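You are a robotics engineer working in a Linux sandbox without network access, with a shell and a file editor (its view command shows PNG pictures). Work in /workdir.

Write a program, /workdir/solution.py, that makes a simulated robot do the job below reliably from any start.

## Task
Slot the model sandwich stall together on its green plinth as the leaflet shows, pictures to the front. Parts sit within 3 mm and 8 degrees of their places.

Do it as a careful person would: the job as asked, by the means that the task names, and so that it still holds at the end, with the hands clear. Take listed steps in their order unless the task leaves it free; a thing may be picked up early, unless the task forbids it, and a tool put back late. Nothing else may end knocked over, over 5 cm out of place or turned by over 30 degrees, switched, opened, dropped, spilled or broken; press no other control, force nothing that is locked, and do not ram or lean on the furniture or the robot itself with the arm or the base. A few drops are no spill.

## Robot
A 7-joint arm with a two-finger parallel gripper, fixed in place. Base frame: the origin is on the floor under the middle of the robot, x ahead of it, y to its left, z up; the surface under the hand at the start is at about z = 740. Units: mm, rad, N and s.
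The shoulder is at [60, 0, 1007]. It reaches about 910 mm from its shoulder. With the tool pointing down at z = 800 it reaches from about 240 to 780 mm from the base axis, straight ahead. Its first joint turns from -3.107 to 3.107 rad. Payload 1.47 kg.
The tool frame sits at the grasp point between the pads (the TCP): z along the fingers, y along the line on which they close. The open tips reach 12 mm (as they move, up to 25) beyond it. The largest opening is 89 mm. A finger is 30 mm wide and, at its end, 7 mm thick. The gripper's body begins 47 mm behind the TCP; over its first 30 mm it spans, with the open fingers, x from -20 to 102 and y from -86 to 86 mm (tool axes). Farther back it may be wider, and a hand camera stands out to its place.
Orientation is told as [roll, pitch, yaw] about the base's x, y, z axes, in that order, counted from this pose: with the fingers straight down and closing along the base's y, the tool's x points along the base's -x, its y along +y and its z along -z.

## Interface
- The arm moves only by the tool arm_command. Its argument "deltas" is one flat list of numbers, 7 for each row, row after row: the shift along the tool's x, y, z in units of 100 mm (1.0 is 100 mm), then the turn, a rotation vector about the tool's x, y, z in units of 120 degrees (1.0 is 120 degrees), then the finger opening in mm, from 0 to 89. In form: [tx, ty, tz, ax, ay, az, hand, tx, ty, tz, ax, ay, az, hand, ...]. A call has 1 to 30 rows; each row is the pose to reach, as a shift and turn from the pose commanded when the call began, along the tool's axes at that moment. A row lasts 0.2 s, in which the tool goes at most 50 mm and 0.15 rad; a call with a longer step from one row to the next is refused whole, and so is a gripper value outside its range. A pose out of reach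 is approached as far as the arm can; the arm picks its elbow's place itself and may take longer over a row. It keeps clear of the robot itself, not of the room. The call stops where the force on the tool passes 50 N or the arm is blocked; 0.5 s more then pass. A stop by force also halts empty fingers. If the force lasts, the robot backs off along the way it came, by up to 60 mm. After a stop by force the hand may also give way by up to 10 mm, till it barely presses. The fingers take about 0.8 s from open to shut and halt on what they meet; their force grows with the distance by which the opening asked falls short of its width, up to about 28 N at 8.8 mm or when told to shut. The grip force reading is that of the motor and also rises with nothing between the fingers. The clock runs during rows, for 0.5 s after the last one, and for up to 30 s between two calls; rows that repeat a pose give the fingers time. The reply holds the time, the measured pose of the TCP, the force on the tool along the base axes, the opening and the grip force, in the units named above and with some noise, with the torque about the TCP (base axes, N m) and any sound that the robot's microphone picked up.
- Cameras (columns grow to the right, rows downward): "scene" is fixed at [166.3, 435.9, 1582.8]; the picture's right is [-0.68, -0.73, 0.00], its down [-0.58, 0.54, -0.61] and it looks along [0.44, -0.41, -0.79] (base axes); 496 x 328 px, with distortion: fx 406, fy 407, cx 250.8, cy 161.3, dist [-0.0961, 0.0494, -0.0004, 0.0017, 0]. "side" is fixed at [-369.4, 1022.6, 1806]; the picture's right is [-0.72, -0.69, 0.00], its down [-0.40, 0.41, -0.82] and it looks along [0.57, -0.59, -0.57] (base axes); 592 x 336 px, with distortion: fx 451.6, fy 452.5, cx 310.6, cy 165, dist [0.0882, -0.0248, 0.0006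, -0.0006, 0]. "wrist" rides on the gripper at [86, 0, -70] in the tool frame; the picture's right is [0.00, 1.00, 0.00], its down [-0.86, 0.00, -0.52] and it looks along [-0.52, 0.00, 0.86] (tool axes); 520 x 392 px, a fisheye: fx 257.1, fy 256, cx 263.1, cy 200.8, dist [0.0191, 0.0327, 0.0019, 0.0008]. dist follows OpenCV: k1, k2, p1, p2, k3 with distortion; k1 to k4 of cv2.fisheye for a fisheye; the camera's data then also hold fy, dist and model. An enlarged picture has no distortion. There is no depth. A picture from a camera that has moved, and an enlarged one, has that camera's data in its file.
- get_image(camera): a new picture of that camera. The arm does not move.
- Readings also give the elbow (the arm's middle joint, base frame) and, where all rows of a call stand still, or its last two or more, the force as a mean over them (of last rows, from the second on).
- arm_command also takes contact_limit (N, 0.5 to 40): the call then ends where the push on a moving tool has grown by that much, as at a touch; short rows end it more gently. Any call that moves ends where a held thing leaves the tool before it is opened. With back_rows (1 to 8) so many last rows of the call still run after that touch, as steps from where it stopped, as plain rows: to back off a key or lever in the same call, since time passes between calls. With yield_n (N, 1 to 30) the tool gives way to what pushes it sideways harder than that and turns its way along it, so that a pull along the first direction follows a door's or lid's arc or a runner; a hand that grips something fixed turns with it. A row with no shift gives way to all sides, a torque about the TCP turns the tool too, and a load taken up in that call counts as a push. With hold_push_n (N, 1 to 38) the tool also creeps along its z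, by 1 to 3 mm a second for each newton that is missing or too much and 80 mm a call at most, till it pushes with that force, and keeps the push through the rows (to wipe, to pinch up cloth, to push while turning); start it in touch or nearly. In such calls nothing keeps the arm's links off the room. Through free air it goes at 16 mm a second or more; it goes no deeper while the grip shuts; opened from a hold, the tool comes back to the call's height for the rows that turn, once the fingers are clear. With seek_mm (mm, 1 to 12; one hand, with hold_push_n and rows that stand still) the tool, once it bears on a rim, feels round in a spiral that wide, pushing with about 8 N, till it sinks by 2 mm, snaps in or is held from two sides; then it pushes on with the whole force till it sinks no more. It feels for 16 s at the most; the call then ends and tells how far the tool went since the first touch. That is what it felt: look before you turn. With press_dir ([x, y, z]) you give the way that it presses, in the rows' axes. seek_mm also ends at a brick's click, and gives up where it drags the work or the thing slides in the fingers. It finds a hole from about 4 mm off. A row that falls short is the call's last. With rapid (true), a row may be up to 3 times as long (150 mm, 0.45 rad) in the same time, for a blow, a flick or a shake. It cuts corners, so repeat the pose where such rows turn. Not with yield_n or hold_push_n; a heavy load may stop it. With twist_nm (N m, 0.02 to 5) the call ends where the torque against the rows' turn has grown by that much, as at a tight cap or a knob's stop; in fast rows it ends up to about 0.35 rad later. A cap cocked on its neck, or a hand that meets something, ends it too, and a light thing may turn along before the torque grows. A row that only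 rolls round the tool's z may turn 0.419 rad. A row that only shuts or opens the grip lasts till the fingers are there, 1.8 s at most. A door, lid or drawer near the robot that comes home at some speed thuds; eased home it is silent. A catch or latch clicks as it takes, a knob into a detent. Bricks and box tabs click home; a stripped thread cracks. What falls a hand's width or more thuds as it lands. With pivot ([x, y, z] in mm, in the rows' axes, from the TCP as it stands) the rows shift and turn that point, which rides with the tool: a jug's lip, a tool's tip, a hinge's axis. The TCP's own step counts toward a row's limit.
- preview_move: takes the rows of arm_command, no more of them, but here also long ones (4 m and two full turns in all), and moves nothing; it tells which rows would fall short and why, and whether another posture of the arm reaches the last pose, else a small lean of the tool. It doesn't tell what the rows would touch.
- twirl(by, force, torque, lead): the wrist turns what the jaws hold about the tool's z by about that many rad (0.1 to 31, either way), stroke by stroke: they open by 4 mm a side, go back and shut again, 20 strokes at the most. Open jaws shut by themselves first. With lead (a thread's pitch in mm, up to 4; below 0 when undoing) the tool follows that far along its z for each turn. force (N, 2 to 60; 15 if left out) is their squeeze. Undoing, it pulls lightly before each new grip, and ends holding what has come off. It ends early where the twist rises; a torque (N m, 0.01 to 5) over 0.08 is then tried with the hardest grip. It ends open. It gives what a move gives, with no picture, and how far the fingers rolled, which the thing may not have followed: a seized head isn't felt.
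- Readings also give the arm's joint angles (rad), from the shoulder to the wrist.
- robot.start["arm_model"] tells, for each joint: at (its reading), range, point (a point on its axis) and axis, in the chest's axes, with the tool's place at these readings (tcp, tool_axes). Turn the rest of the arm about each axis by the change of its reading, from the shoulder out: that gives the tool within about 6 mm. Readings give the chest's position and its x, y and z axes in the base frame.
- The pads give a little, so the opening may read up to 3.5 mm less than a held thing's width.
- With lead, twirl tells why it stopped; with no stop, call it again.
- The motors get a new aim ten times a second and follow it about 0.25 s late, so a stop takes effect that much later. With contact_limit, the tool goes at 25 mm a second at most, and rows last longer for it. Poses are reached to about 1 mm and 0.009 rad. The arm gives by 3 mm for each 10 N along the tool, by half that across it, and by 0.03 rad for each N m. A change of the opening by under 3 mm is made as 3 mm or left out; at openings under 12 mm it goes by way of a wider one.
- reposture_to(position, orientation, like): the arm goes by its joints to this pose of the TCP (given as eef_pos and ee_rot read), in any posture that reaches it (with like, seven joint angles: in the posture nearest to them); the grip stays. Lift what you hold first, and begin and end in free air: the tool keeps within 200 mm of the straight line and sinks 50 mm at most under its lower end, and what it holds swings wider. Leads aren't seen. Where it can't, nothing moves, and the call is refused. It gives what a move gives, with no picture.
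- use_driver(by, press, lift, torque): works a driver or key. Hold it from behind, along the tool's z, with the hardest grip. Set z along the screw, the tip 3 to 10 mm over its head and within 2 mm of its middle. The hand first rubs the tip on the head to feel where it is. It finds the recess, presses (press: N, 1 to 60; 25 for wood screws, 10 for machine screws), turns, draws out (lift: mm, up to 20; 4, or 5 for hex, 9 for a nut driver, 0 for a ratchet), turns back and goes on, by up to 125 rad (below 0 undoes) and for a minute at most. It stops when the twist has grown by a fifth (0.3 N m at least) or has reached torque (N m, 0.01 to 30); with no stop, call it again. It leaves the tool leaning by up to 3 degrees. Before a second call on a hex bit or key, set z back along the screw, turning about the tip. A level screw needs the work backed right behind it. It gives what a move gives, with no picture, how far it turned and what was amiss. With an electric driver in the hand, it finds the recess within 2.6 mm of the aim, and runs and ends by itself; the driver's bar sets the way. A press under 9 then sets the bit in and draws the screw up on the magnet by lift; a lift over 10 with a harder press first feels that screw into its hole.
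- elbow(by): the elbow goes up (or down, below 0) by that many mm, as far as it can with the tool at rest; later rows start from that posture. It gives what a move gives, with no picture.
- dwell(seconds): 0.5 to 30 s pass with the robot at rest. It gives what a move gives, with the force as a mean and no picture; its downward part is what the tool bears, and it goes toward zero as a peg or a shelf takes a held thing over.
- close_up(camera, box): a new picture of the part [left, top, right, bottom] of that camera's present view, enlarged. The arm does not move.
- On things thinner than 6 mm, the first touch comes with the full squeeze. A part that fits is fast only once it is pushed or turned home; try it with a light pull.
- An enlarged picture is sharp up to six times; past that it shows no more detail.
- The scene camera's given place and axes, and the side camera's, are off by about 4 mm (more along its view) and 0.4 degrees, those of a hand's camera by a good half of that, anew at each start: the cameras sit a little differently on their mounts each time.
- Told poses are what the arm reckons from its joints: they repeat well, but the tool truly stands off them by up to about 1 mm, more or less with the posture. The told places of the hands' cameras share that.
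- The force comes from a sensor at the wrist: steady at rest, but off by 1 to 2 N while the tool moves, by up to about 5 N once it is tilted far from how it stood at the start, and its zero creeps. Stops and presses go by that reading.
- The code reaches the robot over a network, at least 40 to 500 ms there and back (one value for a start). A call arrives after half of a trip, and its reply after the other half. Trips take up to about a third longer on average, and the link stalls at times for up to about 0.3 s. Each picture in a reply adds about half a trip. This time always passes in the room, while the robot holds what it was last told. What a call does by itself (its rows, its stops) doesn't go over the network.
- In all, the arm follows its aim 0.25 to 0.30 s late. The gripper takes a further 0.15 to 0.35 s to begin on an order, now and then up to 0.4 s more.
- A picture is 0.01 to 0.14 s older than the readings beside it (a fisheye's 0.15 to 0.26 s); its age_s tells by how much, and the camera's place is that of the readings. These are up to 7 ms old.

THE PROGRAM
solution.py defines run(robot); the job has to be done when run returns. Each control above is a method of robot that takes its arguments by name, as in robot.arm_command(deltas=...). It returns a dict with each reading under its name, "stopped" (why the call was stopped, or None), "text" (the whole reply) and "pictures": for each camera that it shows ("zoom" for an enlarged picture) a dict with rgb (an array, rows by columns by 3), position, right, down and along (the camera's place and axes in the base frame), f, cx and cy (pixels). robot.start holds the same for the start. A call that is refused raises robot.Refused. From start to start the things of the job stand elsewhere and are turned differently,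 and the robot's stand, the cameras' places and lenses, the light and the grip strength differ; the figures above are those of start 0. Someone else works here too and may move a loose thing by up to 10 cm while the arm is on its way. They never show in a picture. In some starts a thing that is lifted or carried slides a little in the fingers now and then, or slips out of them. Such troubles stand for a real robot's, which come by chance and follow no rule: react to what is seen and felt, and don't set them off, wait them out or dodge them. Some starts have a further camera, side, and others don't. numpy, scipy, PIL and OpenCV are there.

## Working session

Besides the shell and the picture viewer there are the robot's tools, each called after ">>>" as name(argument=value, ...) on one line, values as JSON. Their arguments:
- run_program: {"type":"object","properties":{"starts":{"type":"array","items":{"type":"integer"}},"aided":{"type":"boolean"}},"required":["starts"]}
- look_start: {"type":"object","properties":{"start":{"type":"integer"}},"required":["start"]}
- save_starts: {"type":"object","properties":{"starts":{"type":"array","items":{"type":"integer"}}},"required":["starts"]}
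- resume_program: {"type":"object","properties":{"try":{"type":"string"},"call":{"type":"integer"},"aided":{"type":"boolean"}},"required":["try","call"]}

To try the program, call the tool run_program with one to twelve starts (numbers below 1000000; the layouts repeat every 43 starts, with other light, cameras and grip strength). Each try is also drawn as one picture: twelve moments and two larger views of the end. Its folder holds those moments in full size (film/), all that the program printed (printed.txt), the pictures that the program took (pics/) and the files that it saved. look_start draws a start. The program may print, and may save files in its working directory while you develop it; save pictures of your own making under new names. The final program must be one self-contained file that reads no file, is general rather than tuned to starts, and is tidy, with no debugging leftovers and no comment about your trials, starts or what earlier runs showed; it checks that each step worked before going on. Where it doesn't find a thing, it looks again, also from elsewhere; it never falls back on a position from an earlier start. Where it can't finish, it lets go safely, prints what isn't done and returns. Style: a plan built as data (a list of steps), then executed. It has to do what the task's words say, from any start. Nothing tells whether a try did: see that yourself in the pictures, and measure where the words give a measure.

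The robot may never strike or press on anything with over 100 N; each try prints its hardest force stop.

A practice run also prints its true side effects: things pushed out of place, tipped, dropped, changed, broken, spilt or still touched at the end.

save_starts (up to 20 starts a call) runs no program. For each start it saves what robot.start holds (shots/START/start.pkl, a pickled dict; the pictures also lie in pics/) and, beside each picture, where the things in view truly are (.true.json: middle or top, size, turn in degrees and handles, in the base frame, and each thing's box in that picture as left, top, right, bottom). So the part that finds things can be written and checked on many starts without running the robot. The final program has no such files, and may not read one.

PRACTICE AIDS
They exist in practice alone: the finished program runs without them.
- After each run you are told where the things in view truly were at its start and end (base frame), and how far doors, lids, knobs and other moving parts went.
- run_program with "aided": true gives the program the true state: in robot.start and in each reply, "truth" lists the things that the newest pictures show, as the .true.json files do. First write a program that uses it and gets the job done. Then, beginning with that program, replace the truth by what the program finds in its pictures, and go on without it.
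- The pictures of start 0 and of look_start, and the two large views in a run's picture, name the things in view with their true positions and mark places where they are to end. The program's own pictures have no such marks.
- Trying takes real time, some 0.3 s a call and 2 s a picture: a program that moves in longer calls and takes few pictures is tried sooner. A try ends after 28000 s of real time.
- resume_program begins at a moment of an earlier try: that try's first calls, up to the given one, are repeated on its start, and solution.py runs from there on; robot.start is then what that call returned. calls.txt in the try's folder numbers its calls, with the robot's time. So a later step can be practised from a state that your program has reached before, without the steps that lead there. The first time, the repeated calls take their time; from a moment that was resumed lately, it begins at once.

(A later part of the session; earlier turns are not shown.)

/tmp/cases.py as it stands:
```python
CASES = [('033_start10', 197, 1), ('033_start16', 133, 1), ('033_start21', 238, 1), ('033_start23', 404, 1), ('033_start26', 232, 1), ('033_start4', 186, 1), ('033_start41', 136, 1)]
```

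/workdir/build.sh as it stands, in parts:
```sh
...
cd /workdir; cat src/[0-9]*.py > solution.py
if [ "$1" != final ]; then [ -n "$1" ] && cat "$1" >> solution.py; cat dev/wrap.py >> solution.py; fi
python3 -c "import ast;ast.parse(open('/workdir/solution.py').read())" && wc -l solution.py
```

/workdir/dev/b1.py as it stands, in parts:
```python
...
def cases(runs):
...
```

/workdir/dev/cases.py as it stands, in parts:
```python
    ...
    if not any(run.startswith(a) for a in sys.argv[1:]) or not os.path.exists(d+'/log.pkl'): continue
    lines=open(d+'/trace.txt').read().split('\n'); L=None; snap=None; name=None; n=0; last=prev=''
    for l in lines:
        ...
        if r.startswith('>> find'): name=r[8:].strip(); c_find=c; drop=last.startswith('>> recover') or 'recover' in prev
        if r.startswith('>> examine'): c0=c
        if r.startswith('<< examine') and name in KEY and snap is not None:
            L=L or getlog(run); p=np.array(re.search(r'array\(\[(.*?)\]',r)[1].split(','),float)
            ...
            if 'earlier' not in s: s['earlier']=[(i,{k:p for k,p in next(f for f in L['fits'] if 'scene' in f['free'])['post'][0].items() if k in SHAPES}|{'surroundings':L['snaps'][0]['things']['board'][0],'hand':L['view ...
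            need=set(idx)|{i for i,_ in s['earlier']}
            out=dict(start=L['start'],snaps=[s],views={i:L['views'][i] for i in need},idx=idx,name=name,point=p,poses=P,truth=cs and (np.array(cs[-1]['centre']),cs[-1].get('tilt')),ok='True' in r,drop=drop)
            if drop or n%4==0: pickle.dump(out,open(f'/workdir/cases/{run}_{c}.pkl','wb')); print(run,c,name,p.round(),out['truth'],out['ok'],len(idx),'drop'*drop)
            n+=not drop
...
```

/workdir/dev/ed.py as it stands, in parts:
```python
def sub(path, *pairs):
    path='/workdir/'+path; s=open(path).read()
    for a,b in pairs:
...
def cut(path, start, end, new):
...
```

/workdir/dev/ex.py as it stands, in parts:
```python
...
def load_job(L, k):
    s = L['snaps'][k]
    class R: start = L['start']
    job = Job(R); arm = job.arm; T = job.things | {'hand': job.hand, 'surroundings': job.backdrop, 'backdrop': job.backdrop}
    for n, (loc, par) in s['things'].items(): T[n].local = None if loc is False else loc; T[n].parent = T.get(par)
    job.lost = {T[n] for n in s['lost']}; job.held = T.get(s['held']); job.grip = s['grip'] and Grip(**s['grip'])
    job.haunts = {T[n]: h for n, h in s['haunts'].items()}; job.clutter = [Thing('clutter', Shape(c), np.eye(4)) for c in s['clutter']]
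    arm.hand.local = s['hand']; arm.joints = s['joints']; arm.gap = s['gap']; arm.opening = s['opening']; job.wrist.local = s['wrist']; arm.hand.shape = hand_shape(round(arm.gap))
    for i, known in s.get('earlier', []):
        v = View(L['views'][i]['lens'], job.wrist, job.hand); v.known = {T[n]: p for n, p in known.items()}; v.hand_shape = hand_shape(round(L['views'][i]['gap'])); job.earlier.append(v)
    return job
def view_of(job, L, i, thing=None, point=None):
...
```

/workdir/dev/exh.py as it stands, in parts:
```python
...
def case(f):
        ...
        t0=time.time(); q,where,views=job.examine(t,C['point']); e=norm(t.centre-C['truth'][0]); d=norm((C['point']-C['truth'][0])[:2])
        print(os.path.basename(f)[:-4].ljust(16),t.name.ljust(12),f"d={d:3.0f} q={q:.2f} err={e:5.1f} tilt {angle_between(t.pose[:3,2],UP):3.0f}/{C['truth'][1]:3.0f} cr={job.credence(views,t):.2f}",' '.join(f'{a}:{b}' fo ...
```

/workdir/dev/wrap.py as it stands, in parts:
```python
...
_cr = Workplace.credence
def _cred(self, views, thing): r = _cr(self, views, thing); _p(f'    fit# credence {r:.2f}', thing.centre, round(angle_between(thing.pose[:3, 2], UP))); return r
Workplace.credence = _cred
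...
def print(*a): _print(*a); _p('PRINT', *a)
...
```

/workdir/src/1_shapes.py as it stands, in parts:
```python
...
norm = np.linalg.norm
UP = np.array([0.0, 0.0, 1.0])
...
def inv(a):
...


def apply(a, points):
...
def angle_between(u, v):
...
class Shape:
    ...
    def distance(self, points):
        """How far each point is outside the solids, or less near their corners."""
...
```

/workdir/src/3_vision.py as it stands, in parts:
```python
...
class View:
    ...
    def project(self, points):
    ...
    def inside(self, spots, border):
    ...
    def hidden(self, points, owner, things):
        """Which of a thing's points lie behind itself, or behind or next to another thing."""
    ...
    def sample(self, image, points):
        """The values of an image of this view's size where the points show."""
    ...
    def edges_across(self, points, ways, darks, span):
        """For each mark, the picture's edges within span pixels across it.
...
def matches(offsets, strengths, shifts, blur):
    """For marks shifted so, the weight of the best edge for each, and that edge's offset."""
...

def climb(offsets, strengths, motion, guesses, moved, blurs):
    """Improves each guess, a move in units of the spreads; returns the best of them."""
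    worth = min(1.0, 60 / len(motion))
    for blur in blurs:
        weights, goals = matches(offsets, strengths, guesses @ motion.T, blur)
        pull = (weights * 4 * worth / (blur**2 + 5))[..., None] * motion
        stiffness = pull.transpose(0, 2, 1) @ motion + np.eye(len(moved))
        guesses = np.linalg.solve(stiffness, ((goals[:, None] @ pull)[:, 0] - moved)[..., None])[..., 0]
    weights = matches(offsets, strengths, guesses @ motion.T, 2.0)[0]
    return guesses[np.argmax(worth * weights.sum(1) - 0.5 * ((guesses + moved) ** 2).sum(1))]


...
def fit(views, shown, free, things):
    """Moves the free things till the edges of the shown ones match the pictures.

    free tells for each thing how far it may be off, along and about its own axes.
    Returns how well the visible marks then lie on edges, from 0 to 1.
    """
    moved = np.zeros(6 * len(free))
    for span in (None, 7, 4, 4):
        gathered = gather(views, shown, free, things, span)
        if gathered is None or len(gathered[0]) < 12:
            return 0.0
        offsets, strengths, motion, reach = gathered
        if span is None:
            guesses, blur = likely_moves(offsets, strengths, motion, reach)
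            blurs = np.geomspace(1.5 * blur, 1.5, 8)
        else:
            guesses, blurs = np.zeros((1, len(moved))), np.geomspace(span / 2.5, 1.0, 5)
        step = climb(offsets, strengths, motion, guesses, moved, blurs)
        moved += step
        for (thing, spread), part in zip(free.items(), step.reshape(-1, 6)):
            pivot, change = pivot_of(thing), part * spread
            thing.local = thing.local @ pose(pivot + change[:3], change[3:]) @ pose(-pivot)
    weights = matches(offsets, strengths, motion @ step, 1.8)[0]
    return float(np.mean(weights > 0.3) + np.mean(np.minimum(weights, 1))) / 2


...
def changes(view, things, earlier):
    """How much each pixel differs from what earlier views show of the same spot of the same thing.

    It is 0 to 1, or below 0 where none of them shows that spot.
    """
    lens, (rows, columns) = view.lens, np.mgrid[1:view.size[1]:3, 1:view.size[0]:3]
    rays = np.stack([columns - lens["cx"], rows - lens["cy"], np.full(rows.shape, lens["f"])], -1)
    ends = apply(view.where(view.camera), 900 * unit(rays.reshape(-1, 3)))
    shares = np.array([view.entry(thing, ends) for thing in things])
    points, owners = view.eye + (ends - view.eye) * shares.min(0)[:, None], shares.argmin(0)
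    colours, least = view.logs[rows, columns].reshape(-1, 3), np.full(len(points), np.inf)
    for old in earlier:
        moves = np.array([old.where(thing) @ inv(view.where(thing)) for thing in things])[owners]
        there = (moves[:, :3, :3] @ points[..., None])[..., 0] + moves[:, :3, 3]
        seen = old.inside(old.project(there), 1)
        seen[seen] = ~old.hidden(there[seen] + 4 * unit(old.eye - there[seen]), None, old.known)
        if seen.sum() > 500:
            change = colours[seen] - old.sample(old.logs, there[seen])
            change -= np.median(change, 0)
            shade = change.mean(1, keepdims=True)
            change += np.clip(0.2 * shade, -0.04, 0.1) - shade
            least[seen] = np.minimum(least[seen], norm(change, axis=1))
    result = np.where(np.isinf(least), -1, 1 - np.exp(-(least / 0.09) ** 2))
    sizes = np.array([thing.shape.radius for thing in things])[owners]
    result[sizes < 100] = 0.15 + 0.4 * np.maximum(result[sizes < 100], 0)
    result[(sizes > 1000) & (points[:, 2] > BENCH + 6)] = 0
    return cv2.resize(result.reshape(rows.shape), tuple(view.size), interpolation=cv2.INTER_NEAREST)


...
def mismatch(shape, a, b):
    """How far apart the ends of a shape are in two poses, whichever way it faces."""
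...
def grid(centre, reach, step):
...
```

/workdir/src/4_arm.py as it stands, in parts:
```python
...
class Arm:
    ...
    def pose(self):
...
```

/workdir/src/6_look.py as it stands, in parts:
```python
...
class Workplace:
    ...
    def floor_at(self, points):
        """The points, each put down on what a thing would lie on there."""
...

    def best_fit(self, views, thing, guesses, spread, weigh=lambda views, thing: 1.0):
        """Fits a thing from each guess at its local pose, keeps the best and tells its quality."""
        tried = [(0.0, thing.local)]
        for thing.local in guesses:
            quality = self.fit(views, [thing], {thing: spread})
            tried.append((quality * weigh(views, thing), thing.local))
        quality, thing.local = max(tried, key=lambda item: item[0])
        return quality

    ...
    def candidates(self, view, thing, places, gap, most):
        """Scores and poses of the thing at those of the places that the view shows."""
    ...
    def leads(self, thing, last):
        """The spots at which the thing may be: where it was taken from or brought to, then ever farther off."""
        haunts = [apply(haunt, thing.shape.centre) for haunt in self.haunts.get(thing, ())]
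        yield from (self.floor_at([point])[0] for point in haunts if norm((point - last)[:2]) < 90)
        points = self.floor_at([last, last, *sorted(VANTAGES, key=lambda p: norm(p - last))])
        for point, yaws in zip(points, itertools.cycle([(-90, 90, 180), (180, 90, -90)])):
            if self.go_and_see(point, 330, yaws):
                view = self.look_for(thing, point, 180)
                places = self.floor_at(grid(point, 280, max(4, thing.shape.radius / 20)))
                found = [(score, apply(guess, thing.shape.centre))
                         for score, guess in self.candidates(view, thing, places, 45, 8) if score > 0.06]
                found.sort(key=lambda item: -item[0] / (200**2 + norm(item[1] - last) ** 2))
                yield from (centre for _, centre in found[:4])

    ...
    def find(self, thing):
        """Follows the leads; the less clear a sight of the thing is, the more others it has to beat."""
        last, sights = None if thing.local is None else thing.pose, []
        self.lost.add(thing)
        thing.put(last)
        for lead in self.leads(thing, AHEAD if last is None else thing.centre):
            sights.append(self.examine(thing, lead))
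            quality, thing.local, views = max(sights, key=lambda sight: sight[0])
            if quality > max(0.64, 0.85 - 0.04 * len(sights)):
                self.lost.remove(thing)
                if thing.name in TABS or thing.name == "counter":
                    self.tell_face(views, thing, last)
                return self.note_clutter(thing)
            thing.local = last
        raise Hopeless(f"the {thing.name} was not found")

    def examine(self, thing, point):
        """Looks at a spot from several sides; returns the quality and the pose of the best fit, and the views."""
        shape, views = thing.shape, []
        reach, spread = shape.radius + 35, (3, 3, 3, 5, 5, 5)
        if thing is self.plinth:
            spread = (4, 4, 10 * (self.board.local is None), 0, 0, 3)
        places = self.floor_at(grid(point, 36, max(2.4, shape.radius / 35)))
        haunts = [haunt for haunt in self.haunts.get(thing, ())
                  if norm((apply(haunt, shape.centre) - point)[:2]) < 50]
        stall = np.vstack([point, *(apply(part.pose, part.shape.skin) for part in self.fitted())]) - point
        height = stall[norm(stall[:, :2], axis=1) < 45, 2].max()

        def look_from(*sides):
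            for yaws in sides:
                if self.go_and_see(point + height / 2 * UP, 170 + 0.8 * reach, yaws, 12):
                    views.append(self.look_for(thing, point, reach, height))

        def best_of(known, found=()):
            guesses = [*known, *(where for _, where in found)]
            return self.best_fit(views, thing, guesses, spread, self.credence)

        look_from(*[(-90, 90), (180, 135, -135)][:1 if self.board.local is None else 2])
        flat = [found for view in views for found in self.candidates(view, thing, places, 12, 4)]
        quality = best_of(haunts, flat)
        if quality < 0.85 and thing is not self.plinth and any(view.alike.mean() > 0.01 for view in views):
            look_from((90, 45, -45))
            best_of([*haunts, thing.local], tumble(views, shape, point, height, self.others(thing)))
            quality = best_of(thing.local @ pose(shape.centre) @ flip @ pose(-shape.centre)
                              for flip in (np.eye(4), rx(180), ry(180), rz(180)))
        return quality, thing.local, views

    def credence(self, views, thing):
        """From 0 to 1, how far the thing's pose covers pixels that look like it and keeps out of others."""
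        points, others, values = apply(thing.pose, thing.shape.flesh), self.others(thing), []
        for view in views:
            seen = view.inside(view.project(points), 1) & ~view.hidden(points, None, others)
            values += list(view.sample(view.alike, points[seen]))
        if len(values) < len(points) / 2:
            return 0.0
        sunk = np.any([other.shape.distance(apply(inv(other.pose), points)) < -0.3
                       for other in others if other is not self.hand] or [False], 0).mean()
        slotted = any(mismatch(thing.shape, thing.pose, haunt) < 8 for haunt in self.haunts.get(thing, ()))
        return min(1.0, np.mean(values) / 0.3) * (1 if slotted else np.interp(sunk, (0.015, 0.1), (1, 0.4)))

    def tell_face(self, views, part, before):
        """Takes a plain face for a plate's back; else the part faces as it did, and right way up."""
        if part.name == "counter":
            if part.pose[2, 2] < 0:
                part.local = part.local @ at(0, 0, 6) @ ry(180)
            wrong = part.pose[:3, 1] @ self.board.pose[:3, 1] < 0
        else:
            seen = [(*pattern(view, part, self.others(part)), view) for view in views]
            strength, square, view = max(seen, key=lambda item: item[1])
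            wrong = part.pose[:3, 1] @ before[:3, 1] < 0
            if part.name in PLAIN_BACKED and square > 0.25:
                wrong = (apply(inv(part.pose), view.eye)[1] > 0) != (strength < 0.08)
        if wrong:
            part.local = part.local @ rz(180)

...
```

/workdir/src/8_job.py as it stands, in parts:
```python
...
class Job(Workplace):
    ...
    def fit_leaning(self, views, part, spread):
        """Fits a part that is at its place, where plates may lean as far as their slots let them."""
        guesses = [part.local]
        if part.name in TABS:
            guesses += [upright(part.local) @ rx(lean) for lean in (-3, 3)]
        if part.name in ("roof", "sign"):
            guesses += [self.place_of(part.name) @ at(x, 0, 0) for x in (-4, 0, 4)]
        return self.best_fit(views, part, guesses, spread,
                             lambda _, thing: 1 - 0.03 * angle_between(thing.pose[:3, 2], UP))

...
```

```bash
cd /workdir/dev; sed -i "s/job.grip = s\['grip'\] and Grip(\*\*s\['grip'\])/job.grip = s['grip'] and Grip(**{k: v for k, v in s['grip'].items() if k != 'by_edges'})/" ex.py; export OMP_NUM_THREADS=1 OPENBLAS_NUM_THREADS=1; (timeout 560 python3 exh.py 0 2 > /tmp/a.txt 2>&1 & timeout 560 python3 exh.py 1 2 > /tmp/b.txt 2>&1; wait); sort /tmp/a.txt /tmp/b.txt | cut -c1-120
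```

```text
029_start11_56   left wall    d= 73 q=0.41 err= 81.2 tilt   3/103 cr=1.00 131:0.62 138:0.16 150:0.44  8s
029_start11_65   left wall    d=  1 q=0.95 err=  0.7 tilt 103/103 cr=1.00 186:0.94 191:0.95 OK 7s
029_start11_86   left wall    d=  2 q=0.91 err=  1.0 tilt  90/ 90 cr=1.00 184:0.82 178:0.96 194:0.95 OK 8s
029_start11_98   left wall    d=  3 q=0.99 err=  1.0 tilt  90/ 90 cr=1.00 144:1.0 142:1.0 OK 3s
029_start13_134  roof         d= 79 q=0.53 err= 63.0 tilt 178/180 cr=0.85 110:0.63 59:0.7 9:0.22  11s
029_start13_141  roof         d=120 q=0.48 err=183.5 tilt  71/180 cr=1.00 111:0.52 196:0.37 195:0.58  11s
029_start13_148  roof         d=190 q=0.44 err=133.1 tilt  60/180 cr=0.98 45:0.18 196:0.81 197:0.15  10s
029_start13_156  roof         d= 74 q=0.55 err=  5.3 tilt 165/180 cr=0.92 161:0.5 195:0.76 129:0.44  13s
029_start13_163  roof         d=278 q=0.22 err=270.8 tilt  82/180 cr=0.89 198:0.26 199:0.15 185:0.31  14s
029_start13_170  roof         d=170 q=0.37 err=111.9 tilt  64/180 cr=1.00 45:0.25 189:0.69 199:0.08  11s
029_start13_180  roof         d= 61 q=0.97 err=  1.4 tilt 180/180 cr=1.00 193:0.97 158:0.99 171:0.95 OK 12s
029_start14_160  dark tree    d=  3 q=0.91 err=  0.9 tilt  90/ 90 cr=1.00 188:0.91 191:0.91 OK 4s
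029_start14_196  dark tree    d=  2 q=0.96 err=  0.7 tilt  90/ 90 cr=1.00 188:0.95 184:0.96 OK 4s
029_start14_212  dark tree    d=  5 q=0.96 err=  0.8 tilt  90/ 90 cr=1.00 190:0.96 188:0.95 OK 4s
029_start14_228  dark tree    d=  3 q=0.97 err=  0.9 tilt  90/ 90 cr=1.00 187:0.96 184:0.97 OK 3s
029_start14_244  dark tree    d=  6 q=0.97 err=  0.8 tilt  90/ 90 cr=1.00 187:0.96 184:0.97 OK 3s
029_start8_108   dotted panel d=247 q=0.45 err=240.8 tilt   7/  0 cr=0.87 80:0.64 108:0.34 100:0.6  9s
029_start8_115   dotted panel d=183 q=0.45 err=237.0 tilt  29/  0 cr=1.00 135:0.3 156:0.63 100:0.33  9s
029_start8_122   dotted panel d=216 q=0.52 err=248.0 tilt  89/  0 cr=0.78 148:0.8 59:0.35 45:0.68  10s
029_start8_130   dotted panel d=146 q=0.50 err=188.5 tilt  21/  0 cr=1.00 174:0.19 176:0.9 159:0.36  11s
029_start8_137   dotted panel d=119 q=0.30 err= 66.2 tilt  80/  0 cr=1.00 103:0.55 175:0.05 158:0.42  10s
029_start8_143   dotted panel d= 20 q=0.85 err=  0.6 tilt   0/  0 cr=1.00 133:0.88 142:0.83 OK 4s
029_start8_231   dark tree    d=  2 q=0.85 err=  1.0 tilt   3/  3 cr=1.00 157:0.72 176:0.92 OK 9s
033_start10_189  sign         d= 74 q=0.47 err= 33.4 tilt  99/ 90 cr=1.00 86:0.74 153:0.37 132:0.42  9s
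033_start10_197  sign         d=  2 q=0.93 err=  1.7 tilt  91/ 90 cr=1.00 147:0.91 121:0.94 OK 3s
033_start10_57   left wall    d=109 q=0.26 err= 64.0 tilt  92/ 88 cr=1.00 154:0.2 145:0.21 158:0.36  7s
033_start10_67   left wall    d=  8 q=0.93 err=  1.7 tilt  88/ 88 cr=1.00 172:0.9 169:0.94 165:0.93 OK 9s
033_start16_143  roof         d= 68 q=0.89 err=  0.6 tilt 166/166 cr=1.00 194:0.85 183:0.94 159:0.85 OK 15s
033_start21_186  counter      d= 47 q=0.98 err=  0.4 tilt   1/  0 cr=1.00 77:0.95 170:1.0 OK 9s
033_start21_249  roof         d= 92 q=0.49 err= 81.8 tilt 174/169 cr=0.71 63:0.58 59:0.78 60:0.74  15s
033_start21_65   left wall    d= 44 q=0.98 err=  0.2 tilt  90/ 90 cr=1.00 144:0.98 135:0.99 OK 3s
033_start23_138  back wall    d=  3 q=0.91 err=  0.7 tilt  77/ 76 cr=1.00 150:0.87 171:0.94 OK 3s
033_start23_173  left wall    d=  1 q=0.91 err=  1.0 tilt  90/ 90 cr=1.00 147:0.91 0:0 OK 3s
033_start23_323  dotted panel d=165 q=0.23 err=175.8 tilt   8/ 65 cr=0.38 84:0.63 111:0.44 80:0.76  10s
033_start23_331  dotted panel d=  7 q=0.86 err=  0.8 tilt  66/ 65 cr=1.00 192:0.8 165:0.97 190:0.82 OK 10s
033_start23_404  counter      d=  2 q=0.99 err=  0.6 tilt   1/  0 cr=1.00 136:0.99 96:0.99 OK 4s
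033_start23_42   back wall    d= 62 q=0.90 err=  1.0 tilt  90/ 90 cr=1.00 198:0.88 168:0.94 197:0.88 OK 13s
033_start26_163  dotted panel d= 63 q=0.50 err= 42.6 tilt   7/ 90 cr=0.87 91:0.65 107:0.38 106:0.69  10s
033_start26_169  dotted panel d= 44 q=0.60 err=  0.8 tilt  90/ 90 cr=0.71 117:0.87 118:0.83 OK 7s
033_start26_232  counter      d=  2 q=1.00 err=  0.8 tilt   0/180 cr=1.00 136:0.99 104:1.0 OK 5s
033_start26_70   left wall    d=129 q=0.32 err=107.5 tilt  90/ 85 cr=0.89 135:0.61 167:0.21 142:0.33  9s
033_start26_80   left wall    d=  1 q=0.87 err=  0.8 tilt  86/ 85 cr=1.00 183:0.97 193:0.73 183:0.92 OK 11s
033_start2_163   left wall    d=115 q=0.32 err= 49.4 tilt 127/ 90 cr=1.00 69:0.34 121:0.47 147:0.19  13s
033_start2_171   left wall    d=  2 q=0.96 err=  1.1 tilt  90/ 90 cr=1.00 138:0.96 145:0.96 OK 3s
033_start2_278   right wall   d=  4 q=0.82 err=  0.9 tilt  83/ 83 cr=1.00 188:0.71 190:0.79 186:0.97 OK 10s
033_start2_297   right wall   d=  1 q=0.66 err=  0.9 tilt  90/ 90 cr=0.68 138:1.0 145:0.97 OK 9s
033_start2_334   right wall   d= 10 q=0.89 err=  0.5 tilt  90/ 90 cr=1.00 157:0.86 141:0.87 165:0.93 OK 9s
033_start2_365   dotted panel d=  1 q=0.30 err= 77.3 tilt  86/  0 cr=0.96 100:0.4 94:0.21 miss 8s
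033_start2_434   sign         d= 53 q=0.40 err=115.8 tilt  18/ 12 cr=1.00 68:0.5 151:0.23 118:0.54 miss 11s
033_start2_45    back wall    d= 11 q=0.86 err=  0.9 tilt  87/ 87 cr=1.00 138:0.9 111:0.92 146:0.79 OK 11s
033_start30_84   back wall    d=  9 q=0.87 err=  1.3 tilt  71/ 71 cr=1.00 160:0.83 99:0.93 145:0.86 OK 13s
033_start32_100  dotted panel d= 58 q=0.98 err=  0.7 tilt  90/ 90 cr=1.00 127:0.98 110:0.99 136:0.98 OK 10s
033_start32_106  dotted panel d= 41 q=0.95 err=  0.6 tilt  90/ 90 cr=1.00 115:0.93 117:0.97 OK 4s
033_start32_195  counter      d= 34 q=1.00 err=  0.2 tilt   0/180 cr=1.00 141:0.99 127:1.0 OK 4s
033_start32_228  roof         d=  1 q=0.89 err=  0.8 tilt   0/  0 cr=1.00 199:0.87 200:0.93 OK 4s
033_start32_296  pale tree    d=161 q=0.41 err=149.4 tilt  79/ 90 cr=0.96 181:0.32 167:0.6 27:0.08  10s
033_start32_306  pale tree    d=  6 q=0.91 err=  0.9 tilt  90/ 90 cr=1.00 198:0.92 197:0.9 198:0.89 OK 10s
033_start3_54    back wall    d=  2 q=0.76 err=  1.0 tilt  90/ 90 cr=1.00 131:0.75 130:0.83 133:0.71 OK 11s
033_start40_140  right wall   d=121 q=0.33 err= 88.2 tilt 174/ 90 cr=1.00 146:0.36 183:0.18 71:0.71  11s
033_start40_148  right wall   d=  3 q=0.95 err=  0.9 tilt  90/ 90 cr=1.00 132:0.95 94:0.94 OK 3s
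033_start40_232  dotted panel d=100 q=0.22 err=102.8 tilt 171/  5 cr=0.40 58:0.63 75:0.29 73:0.75  12s
033_start40_239  dotted panel d= 10 q=0.83 err=  0.5 tilt   5/  5 cr=1.00 119:0.84 180:0.87 170:0.8 OK 10s
033_start40_43   back wall    d=  2 q=0.89 err=  1.4 tilt  90/ 90 cr=1.00 132:0.86 131:0.91 OK 4s
033_start41_144  right wall   d= 56 q=0.84 err=  0.3 tilt 109/109 cr=1.00 191:0.83 189:0.97 192:0.73 OK 11s
033_start41_153  right wall   d= 35 q=0.92 err=  0.2 tilt 109/109 cr=1.00 191:0.9 186:0.98 158:0.85 OK 11s
033_start41_157  right wall   d=  4 q=0.92 err=  0.3 tilt 108/109 cr=1.00 176:0.99 190:0.86 OK 8s
033_start41_164  right wall   d= 52 q=0.88 err=  0.1 tilt 109/109 cr=1.00 191:0.88 188:0.93 193:0.86 OK 11s
033_start41_172  right wall   d= 18 q=0.92 err=  0.1 tilt 109/109 cr=1.00 193:0.92 181:0.98 169:0.85 OK 9s
033_start41_179  right wall   d=189 q=0.51 err=158.5 tilt 163/109 cr=1.00 166:0.69 157:0.24 138:0.61  9s
033_start41_186  right wall   d=277 q=0.41 err=328.0 tilt  80/109 cr=1.00 159:0.39 175:0.29 169:0.5  11s
033_start41_195  right wall   d= 37 q=0.90 err=  0.3 tilt 109/109 cr=1.00 191:0.87 188:0.98 158:0.83 OK 13s
033_start41_202  right wall   d=156 q=0.20 err=181.2 tilt  87/109 cr=1.00 74:0.54 145:0.09 173:0.13  10s
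033_start41_209  right wall   d=158 q=0.24 err=208.0 tilt 115/109 cr=0.94 62:0.07 110:0.58 168:0.12  8s
033_start41_215  right wall   d= 10 q=0.94 err=  0.6 tilt 109/109 cr=1.00 171:0.99 189:0.89 OK 8s
033_start41_222  right wall   d= 33 q=0.89 err=  0.2 tilt 109/109 cr=1.00 194:0.89 187:0.98 159:0.79 OK 10s
033_start41_229  right wall   d= 30 q=0.86 err=  0.4 tilt 109/109 cr=1.00 193:0.87 185:0.98 194:0.74 OK 9s
033_start41_238  right wall   d=287 q=0.45 err=329.6 tilt 121/109 cr=1.00 146:0.52 100:0.21 163:0.53  10s
033_start41_245  right wall   d=275 q=0.42 err=333.0 tilt  66/109 cr=1.00 164:0.45 129:0.43 176:0.35  11s
033_start41_253  right wall   d=317 q=0.41 err=309.1 tilt 139/109 cr=1.00 179:0.4 136:0.39 175:0.45  11s
033_start41_262  right wall   d=232 q=0.23 err=246.5 tilt  91/109 cr=1.00 146:0.24 52:0.23 137:0.24  10s
033_start41_270  right wall   d=571 q=0.49 err=583.2 tilt 176/109 cr=1.00 152:0.49 182:0.37 164:0.61  9s
033_start41_278  right wall   d=620 q=0.39 err=584.4 tilt  90/109 cr=1.00 150:0.13 179:0.27 117:0.53  10s
033_start41_286  right wall   d=273 q=0.41 err=330.2 tilt 106/109 cr=1.00 149:0.4 177:0.32 170:0.52  9s
033_start41_293  right wall   d=268 q=0.35 err=282.1 tilt 133/109 cr=1.00 174:0.41 183:0.28 142:0.36  10s
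033_start41_301  right wall   d=355 q=0.41 err=347.2 tilt  84/109 cr=1.00 168:0.38 174:0.55 181:0.29  11s
033_start41_309  right wall   d=338 q=0.21 err=277.3 tilt 169/109 cr=0.65 15:0.71 128:0.22 0:0  10s
033_start41_316  right wall   d=229 q=0.54 err=252.4 tilt  90/109 cr=1.00 171:0.28 166:0.79 140:0.52  12s
033_start41_323  right wall   d=306 q=0.53 err=352.2 tilt  90/109 cr=1.00 164:0.47 178:0.79 133:0.23  10s
033_start41_333  right wall   d=331 q=0.42 err=306.8 tilt 147/109 cr=1.00 172:0.37 143:0.48 153:0.41  11s
033_start41_341  right wall   d=355 q=0.42 err=310.5 tilt  88/109 cr=1.00 175:0.45 175:0.43 178:0.37  13s
033_start41_347  right wall   d=612 q=0.41 err=603.0 tilt 131/109 cr=1.00 135:0.43 187:0.19 174:0.61  11s
033_start41_356  right wall   d=601 q=0.29 err=637.1 tilt  90/109 cr=1.00 192:0.22 188:0.36 153:0.22  10s
033_start41_36   back wall    d=  0 q=0.84 err=  0.6 tilt   0/  0 cr=1.00 103:0.84 OK 8s
033_start41_362  right wall   d=591 q=0.34 err=573.4 tilt  90/109 cr=1.00 145:0.06 184:0.13 119:0.52  9s
033_start41_368  right wall   d=723 q=0.49 err=671.0 tilt  90/109 cr=1.00 160:0.69 183:0.24 156:0.61  11s
033_start41_71   left wall    d=  1 q=0.94 err=  0.9 tilt  90/ 90 cr=1.00 148:0.94 0:0 OK 4s
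033_start4_196   counter      d=105 q=0.77 err= 74.8 tilt 105/  0 cr=1.00 17:0.36 199:0.88 23:0.05  11s
033_start4_203   counter      d= 31 q=0.53 err= 16.8 tilt  82/  0 cr=1.00 47:0.06 195:0.44 198:0.72 miss 12s
033_start4_210   counter      d= 64 q=0.63 err= 73.9 tilt  85/  0 cr=1.00 199:0.75 135:0.34 151:0.74  11s
033_start4_218   counter      d=  7 q=0.56 err= 19.0 tilt  88/  0 cr=1.00 88:0.44 196:0.48 166:0.73 miss 14s
033_start4_225   counter      d= 46 q=0.34 err= 80.4 tilt   4/  0 cr=0.82 55:0.45 3:0 63:0.34 miss 8s
033_start4_232   counter      d=201 q=0.32 err=217.4 tilt  92/  0 cr=1.00 129:0.49 98:0.04 129:0.39  12s
033_start4_241   counter      d= 18 q=0.65 err= 18.3 tilt  90/  0 cr=1.00 132:0.7 197:0.59 196:0.67 miss 10s
033_start4_248   counter      d= 60 q=0.54 err= 78.2 tilt  93/  0 cr=0.91 142:0.68 139:0.53 97:0.58 miss 12s
033_start4_255   counter      d= 39 q=0.43 err= 34.2 tilt  81/  0 cr=1.00 42:0.35 180:0.29 140:0.63 miss 11s
033_start4_263   counter      d= 48 q=0.48 err= 82.6 tilt  95/  0 cr=0.99 32:0.56 145:0.46 0:0 miss 9s
033_start4_41    back wall    d=  2 q=0.86 err=  0.5 tilt  90/ 90 cr=1.00 129:0.81 131:0.91 OK 4s
```

```bash
cd /workdir; cat > /tmp/e5.py <<'E'
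import sys; sys.path.insert(0,'/workdir/dev')
from ed import *
sub('src/3_vision.py',("np.clip(0.2 * shade, -0.04, 0.1)","np.clip(0.2 * shade, -0.05, 0.1)"),
("""    weights = matches(offsets, strengths, motion @ step, 1.8)[0]
    return float(np.mean(weights > 0.3) + np.mean(np.minimum(weights, 1))) / 2
""","""    return quality_of(offsets, strengths, motion @ step)
"""),
("def climb(",'''def quality_of(offsets, strengths, shifts):
    """How well marks shifted so lie on edges, from 0 to 1."""
    weights = matches(offsets, strengths, shifts, 1.8)[0]
    return float(np.mean(weights > 0.3) + np.mean(np.minimum(weights, 1))) / 2


def climb('''))
cut('src/6_look.py','    def credence(','    def tell_face(','''    def credence(self, views, thing, quality):
        """The quality of a fit, less if it is poor in one view, shows nothing new or sinks into other things."""
        points, others = apply(thing.pose, thing.shape.flesh), self.others(thing)
        values, worst = [], quality
        for view in views:
            seen = view.inside(view.project(points), 1) & ~view.hidden(points, None, others)
            values += list(view.sample(view.alike, points[seen]))
            marks = view.marks(thing, [thing, *others], 200)
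            if len(marks[0]) > 12:
                worst = min(worst, quality_of(*view.edges_across(*marks, 4)[:2], np.zeros(1)))
        if len(values) < len(points) / 2:
            return 0.0
        if all(mismatch(thing.shape, thing.pose, haunt) > 8 for haunt in self.haunts.get(thing, ())):
            sunk = np.any([other.shape.distance(apply(inv(other.pose), points)) < -0.3 for other in others], 0)
            quality *= np.interp(sunk.mean(), (0.015, 0.1), (1, 0.2))
        return (2 * quality + worst) / 3 * min(1.0, np.mean(values) / 0.2)

''')
sub('src/6_look.py',
("weigh=lambda views, thing: 1.0):","weigh=lambda views, thing, quality: quality):"),
("""            quality = self.fit(views, [thing], {thing: spread})
            tried.append((quality * weigh(views, thing), thing.local))
""","""            tried.append((weigh(views, thing, self.fit(views, [thing], {thing: spread})), thing.local))
"""),
("norm((point - last)[:2]) < 90)","norm((point - last)[:2]) < 120)"),
("""        places = self.floor_at(grid(point, 36, max(2.4, shape.radius / 35)))
        haunts""","""        haunts"""),
("""        height = stall[norm(stall[:, :2], axis=1) < 45, 2].max()
""","""        height = stall[norm(stall[:, :2], axis=1) < 45, 2].max()
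        places = self.floor_at(grid(point, 36, max(2.4, shape.radius / 35)))
        levels = [places] + [places * (1, 1, 0) + (point[2] + height - 6) * UP] * int(height > 70)
"""),
("""        flat = [found for view in views for found in self.candidates(view, thing, places, 12, 4)]
""","""        flat = [found for view in views for level in levels
                for found in self.candidates(view, thing, level, 12, 4)]
"""),
("if quality > max(0.64, 0.85 - 0.04 * len(sights)):","if quality > max(0.62, 0.8 - 0.04 * len(sights)):"),
("if quality < 0.85 and thing is not self.plinth","if quality < 0.82 and thing is not self.plinth"))
sub('src/8_job.py',("lambda _, thing: 1 - 0.03 * angle_between(thing.pose[:3, 2], UP))","lambda _, thing, quality: quality * (1 - 0.03 * angle_between(thing.pose[:3, 2], UP)))"))
sub('dev/wrap.py',("def _cred(self, views, thing): r = _cr(self, views, thing);","def _cred(self, views, thing, q): r = _cr(self, views, thing, q);"))
sub('dev/exh.py',(" cr={job.credence(views,t):.2f}",""))
sub('dev/cases.py',("        if r.startswith('>> examine'): c0=c\n","        if r.startswith('>> examine'): c_prev=max(c_find,c_end); c0=c\n"),
("last=prev=''","last=prev=''; c_end=0"),
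("        if r.startswith('<< examine') and","        if r.startswith('<< examine'): c_end=c\n        if r.startswith('<< examine') and"),
("need=set(idx)|","wide=[i for i,v in enumerate(L['views']) if c_prev<v['call']<=c0]; need=set(idx)|set(wide)|"),
("idx=idx,name","idx=idx,wide=wide,name"),
("if drop or n%4==0:","if (drop or n%4==0) and not (run=='033_start41' and c>190):"))
E
python3 /tmp/e5.py && cd dev && rm ../cases/* && python3 cases.py 029 031 032 033 > /dev/null; cat > leadh.py <<'E'
from exh import *
F=[f for f in sorted(glob.glob('/workdir/cases/*.pkl')) if len(sys.argv)<4 or any(a in f for a in sys.argv[3:])][int(sys.argv[1])::int(sys.argv[2])]
for f in F:
    C,job,t=case(f)
    if not C['truth'] or not C['wide']: continue
    idx=C['wide'][:1]; job.haunts={}; H=C['views'][idx[0]]['hand']; last=apply(H,np.array([86,0,-70])+330*np.array([-0.26,0,0.966]))
    job.go_and_see=lambda *a,**k: bool(idx); job.look_for=lambda th,p,*a: view_of(job,C,idx.pop(0),th,p)
    t0=time.time(); ls=list(job.leads(t,last))
    print(os.path.basename(f)[:-4].ljust(16),t.name.ljust(12),round(norm((last-C['truth'][0])[:2])),[round(norm((p-C['truth'][0])[:2])) for p in ls],f'{time.time()-t0:.0f}s',flush=True)
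E
export OMP_NUM_THREADS=1 OPENBLAS_NUM_THREADS=1; (timeout 500 python3 leadh.py 0 2 > /tmp/a.txt 2>&1 & timeout 500 python3 leadh.py 1 2 > /tmp/b.txt 2>&1; wait); sort /tmp/a.txt /tmp/b.txt | cut -c1-120 | paste - -
```

```text
029_start11_65   left wall    105 [2, 2, 22, 27] 4s	029_start11_86   left wall    68 [2, 3, 42, 22] 5s
029_start11_98   left wall    52 [2, 2, 27, 27] 4s	029_start13_134  roof         57 [2, 5, 69, 69] 8s
029_start13_156  roof         57 [13, 82, 72, 33] 8s	029_start13_180  roof         73 [2, 66, 2, 72] 7s
029_start14_160  dark tree    27 [2, 27, 32, 22] 4s	029_start8_108   dotted panel 84 [249, 249, 205, 190] 4s
029_start8_130   dotted panel 86 [173, 173, 182, 212] 6s	033_start10_197  sign         64 [3, 9, 19, 40] 5s
033_start10_67   left wall    47 [9, 11, 157, 158] 3s	033_start16_143  roof         122 [2, 61, 77, 3] 7s
033_start21_186  counter      64 [7, 7, 47, 47] 9s	033_start21_249  roof         101 [2, 73, 3, 69] 9s
033_start23_173  left wall    49 [1, 3, 31, 31] 4s	033_start23_323  dotted panel 157 [5, 3, 154, 169] 5s
033_start23_404  counter      3 [2, 7, 24, 22] 9s	033_start26_163  dotted panel 27 [60, 60, 2, 43] 5s
033_start26_232  counter      18 [2, 25, 4, 12] 7s	033_start26_80   left wall    34 [2, 8, 28, 22] 4s
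033_start2_171   left wall    48 [5, 4, 26, 36] 4s	033_start2_278   right wall   33 [4, 5, 35, 15] 4s
033_start2_297   right wall   7 [2, 4, 237, 237] 4s	033_start2_434   sign         66 [52, 47, 20, 209] 5s
033_start2_45    back wall    46 [12, 6, 14, 18] 4s	033_start30_84   back wall    58 [13, 5, 15, 13] 4s
033_start32_100  dotted panel 25 [1, 3, 66, 61] 6s	033_start32_306  pale tree    85 [10, 25, 21, 76] 6s
033_start3_54    back wall    46 [2, 2, 8, 18] 4s	033_start40_148  right wall   34 [1, 5, 38, 26] 5s
033_start40_232  dotted panel 46 [100, 92, 10, 10] 6s	033_start40_43   back wall    36 [2, 2, 7, 15] 5s
033_start41_153  right wall   53 [3, 7, 34, 40] 4s	033_start41_172  right wall   53 [1, 3, 35, 37] 4s
033_start41_71   left wall    47 [1, 5, 28, 28] 4s	033_start4_196   counter      75 [42, 10, 41, 61] 7s
033_start4_218   counter      76 [7, 19, 42, 42] 9s	033_start4_241   counter      80 [16, 13, 61, 30] 6s
033_start4_263   counter      217 [156, 439, 438, 448] 8s	033_start4_41    back wall    44 [2, 2, 13, 22] 4s
```

```bash
cd /workdir; ls; wc -l src/*; cat build.sh
```

```text
build.sh
cases
dev
m.png
m2.png
pics
runs
shots
solution.py
src
start0
tru.py
   298 src/1_shapes.py
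   135 src/2_kit.py
   412 src/3_vision.py
   218 src/4_arm.py
    64 src/5_plan.py
   329 src/6_look.py
   251 src/7_hold.py
   403 src/8_job.py
  2110 total
#!/bin/bash
# ./build.sh [final | extra.py]
cd /workdir; cat src/[0-9]*.py > solution.py
if [ "$1" != final ]; then [ -n "$1" ] && cat "$1" >> solution.py; cat dev/wrap.py >> solution.py; fi
python3 -c "import ast;ast.parse(open('/workdir/solution.py').read())" && wc -l solution.py
```

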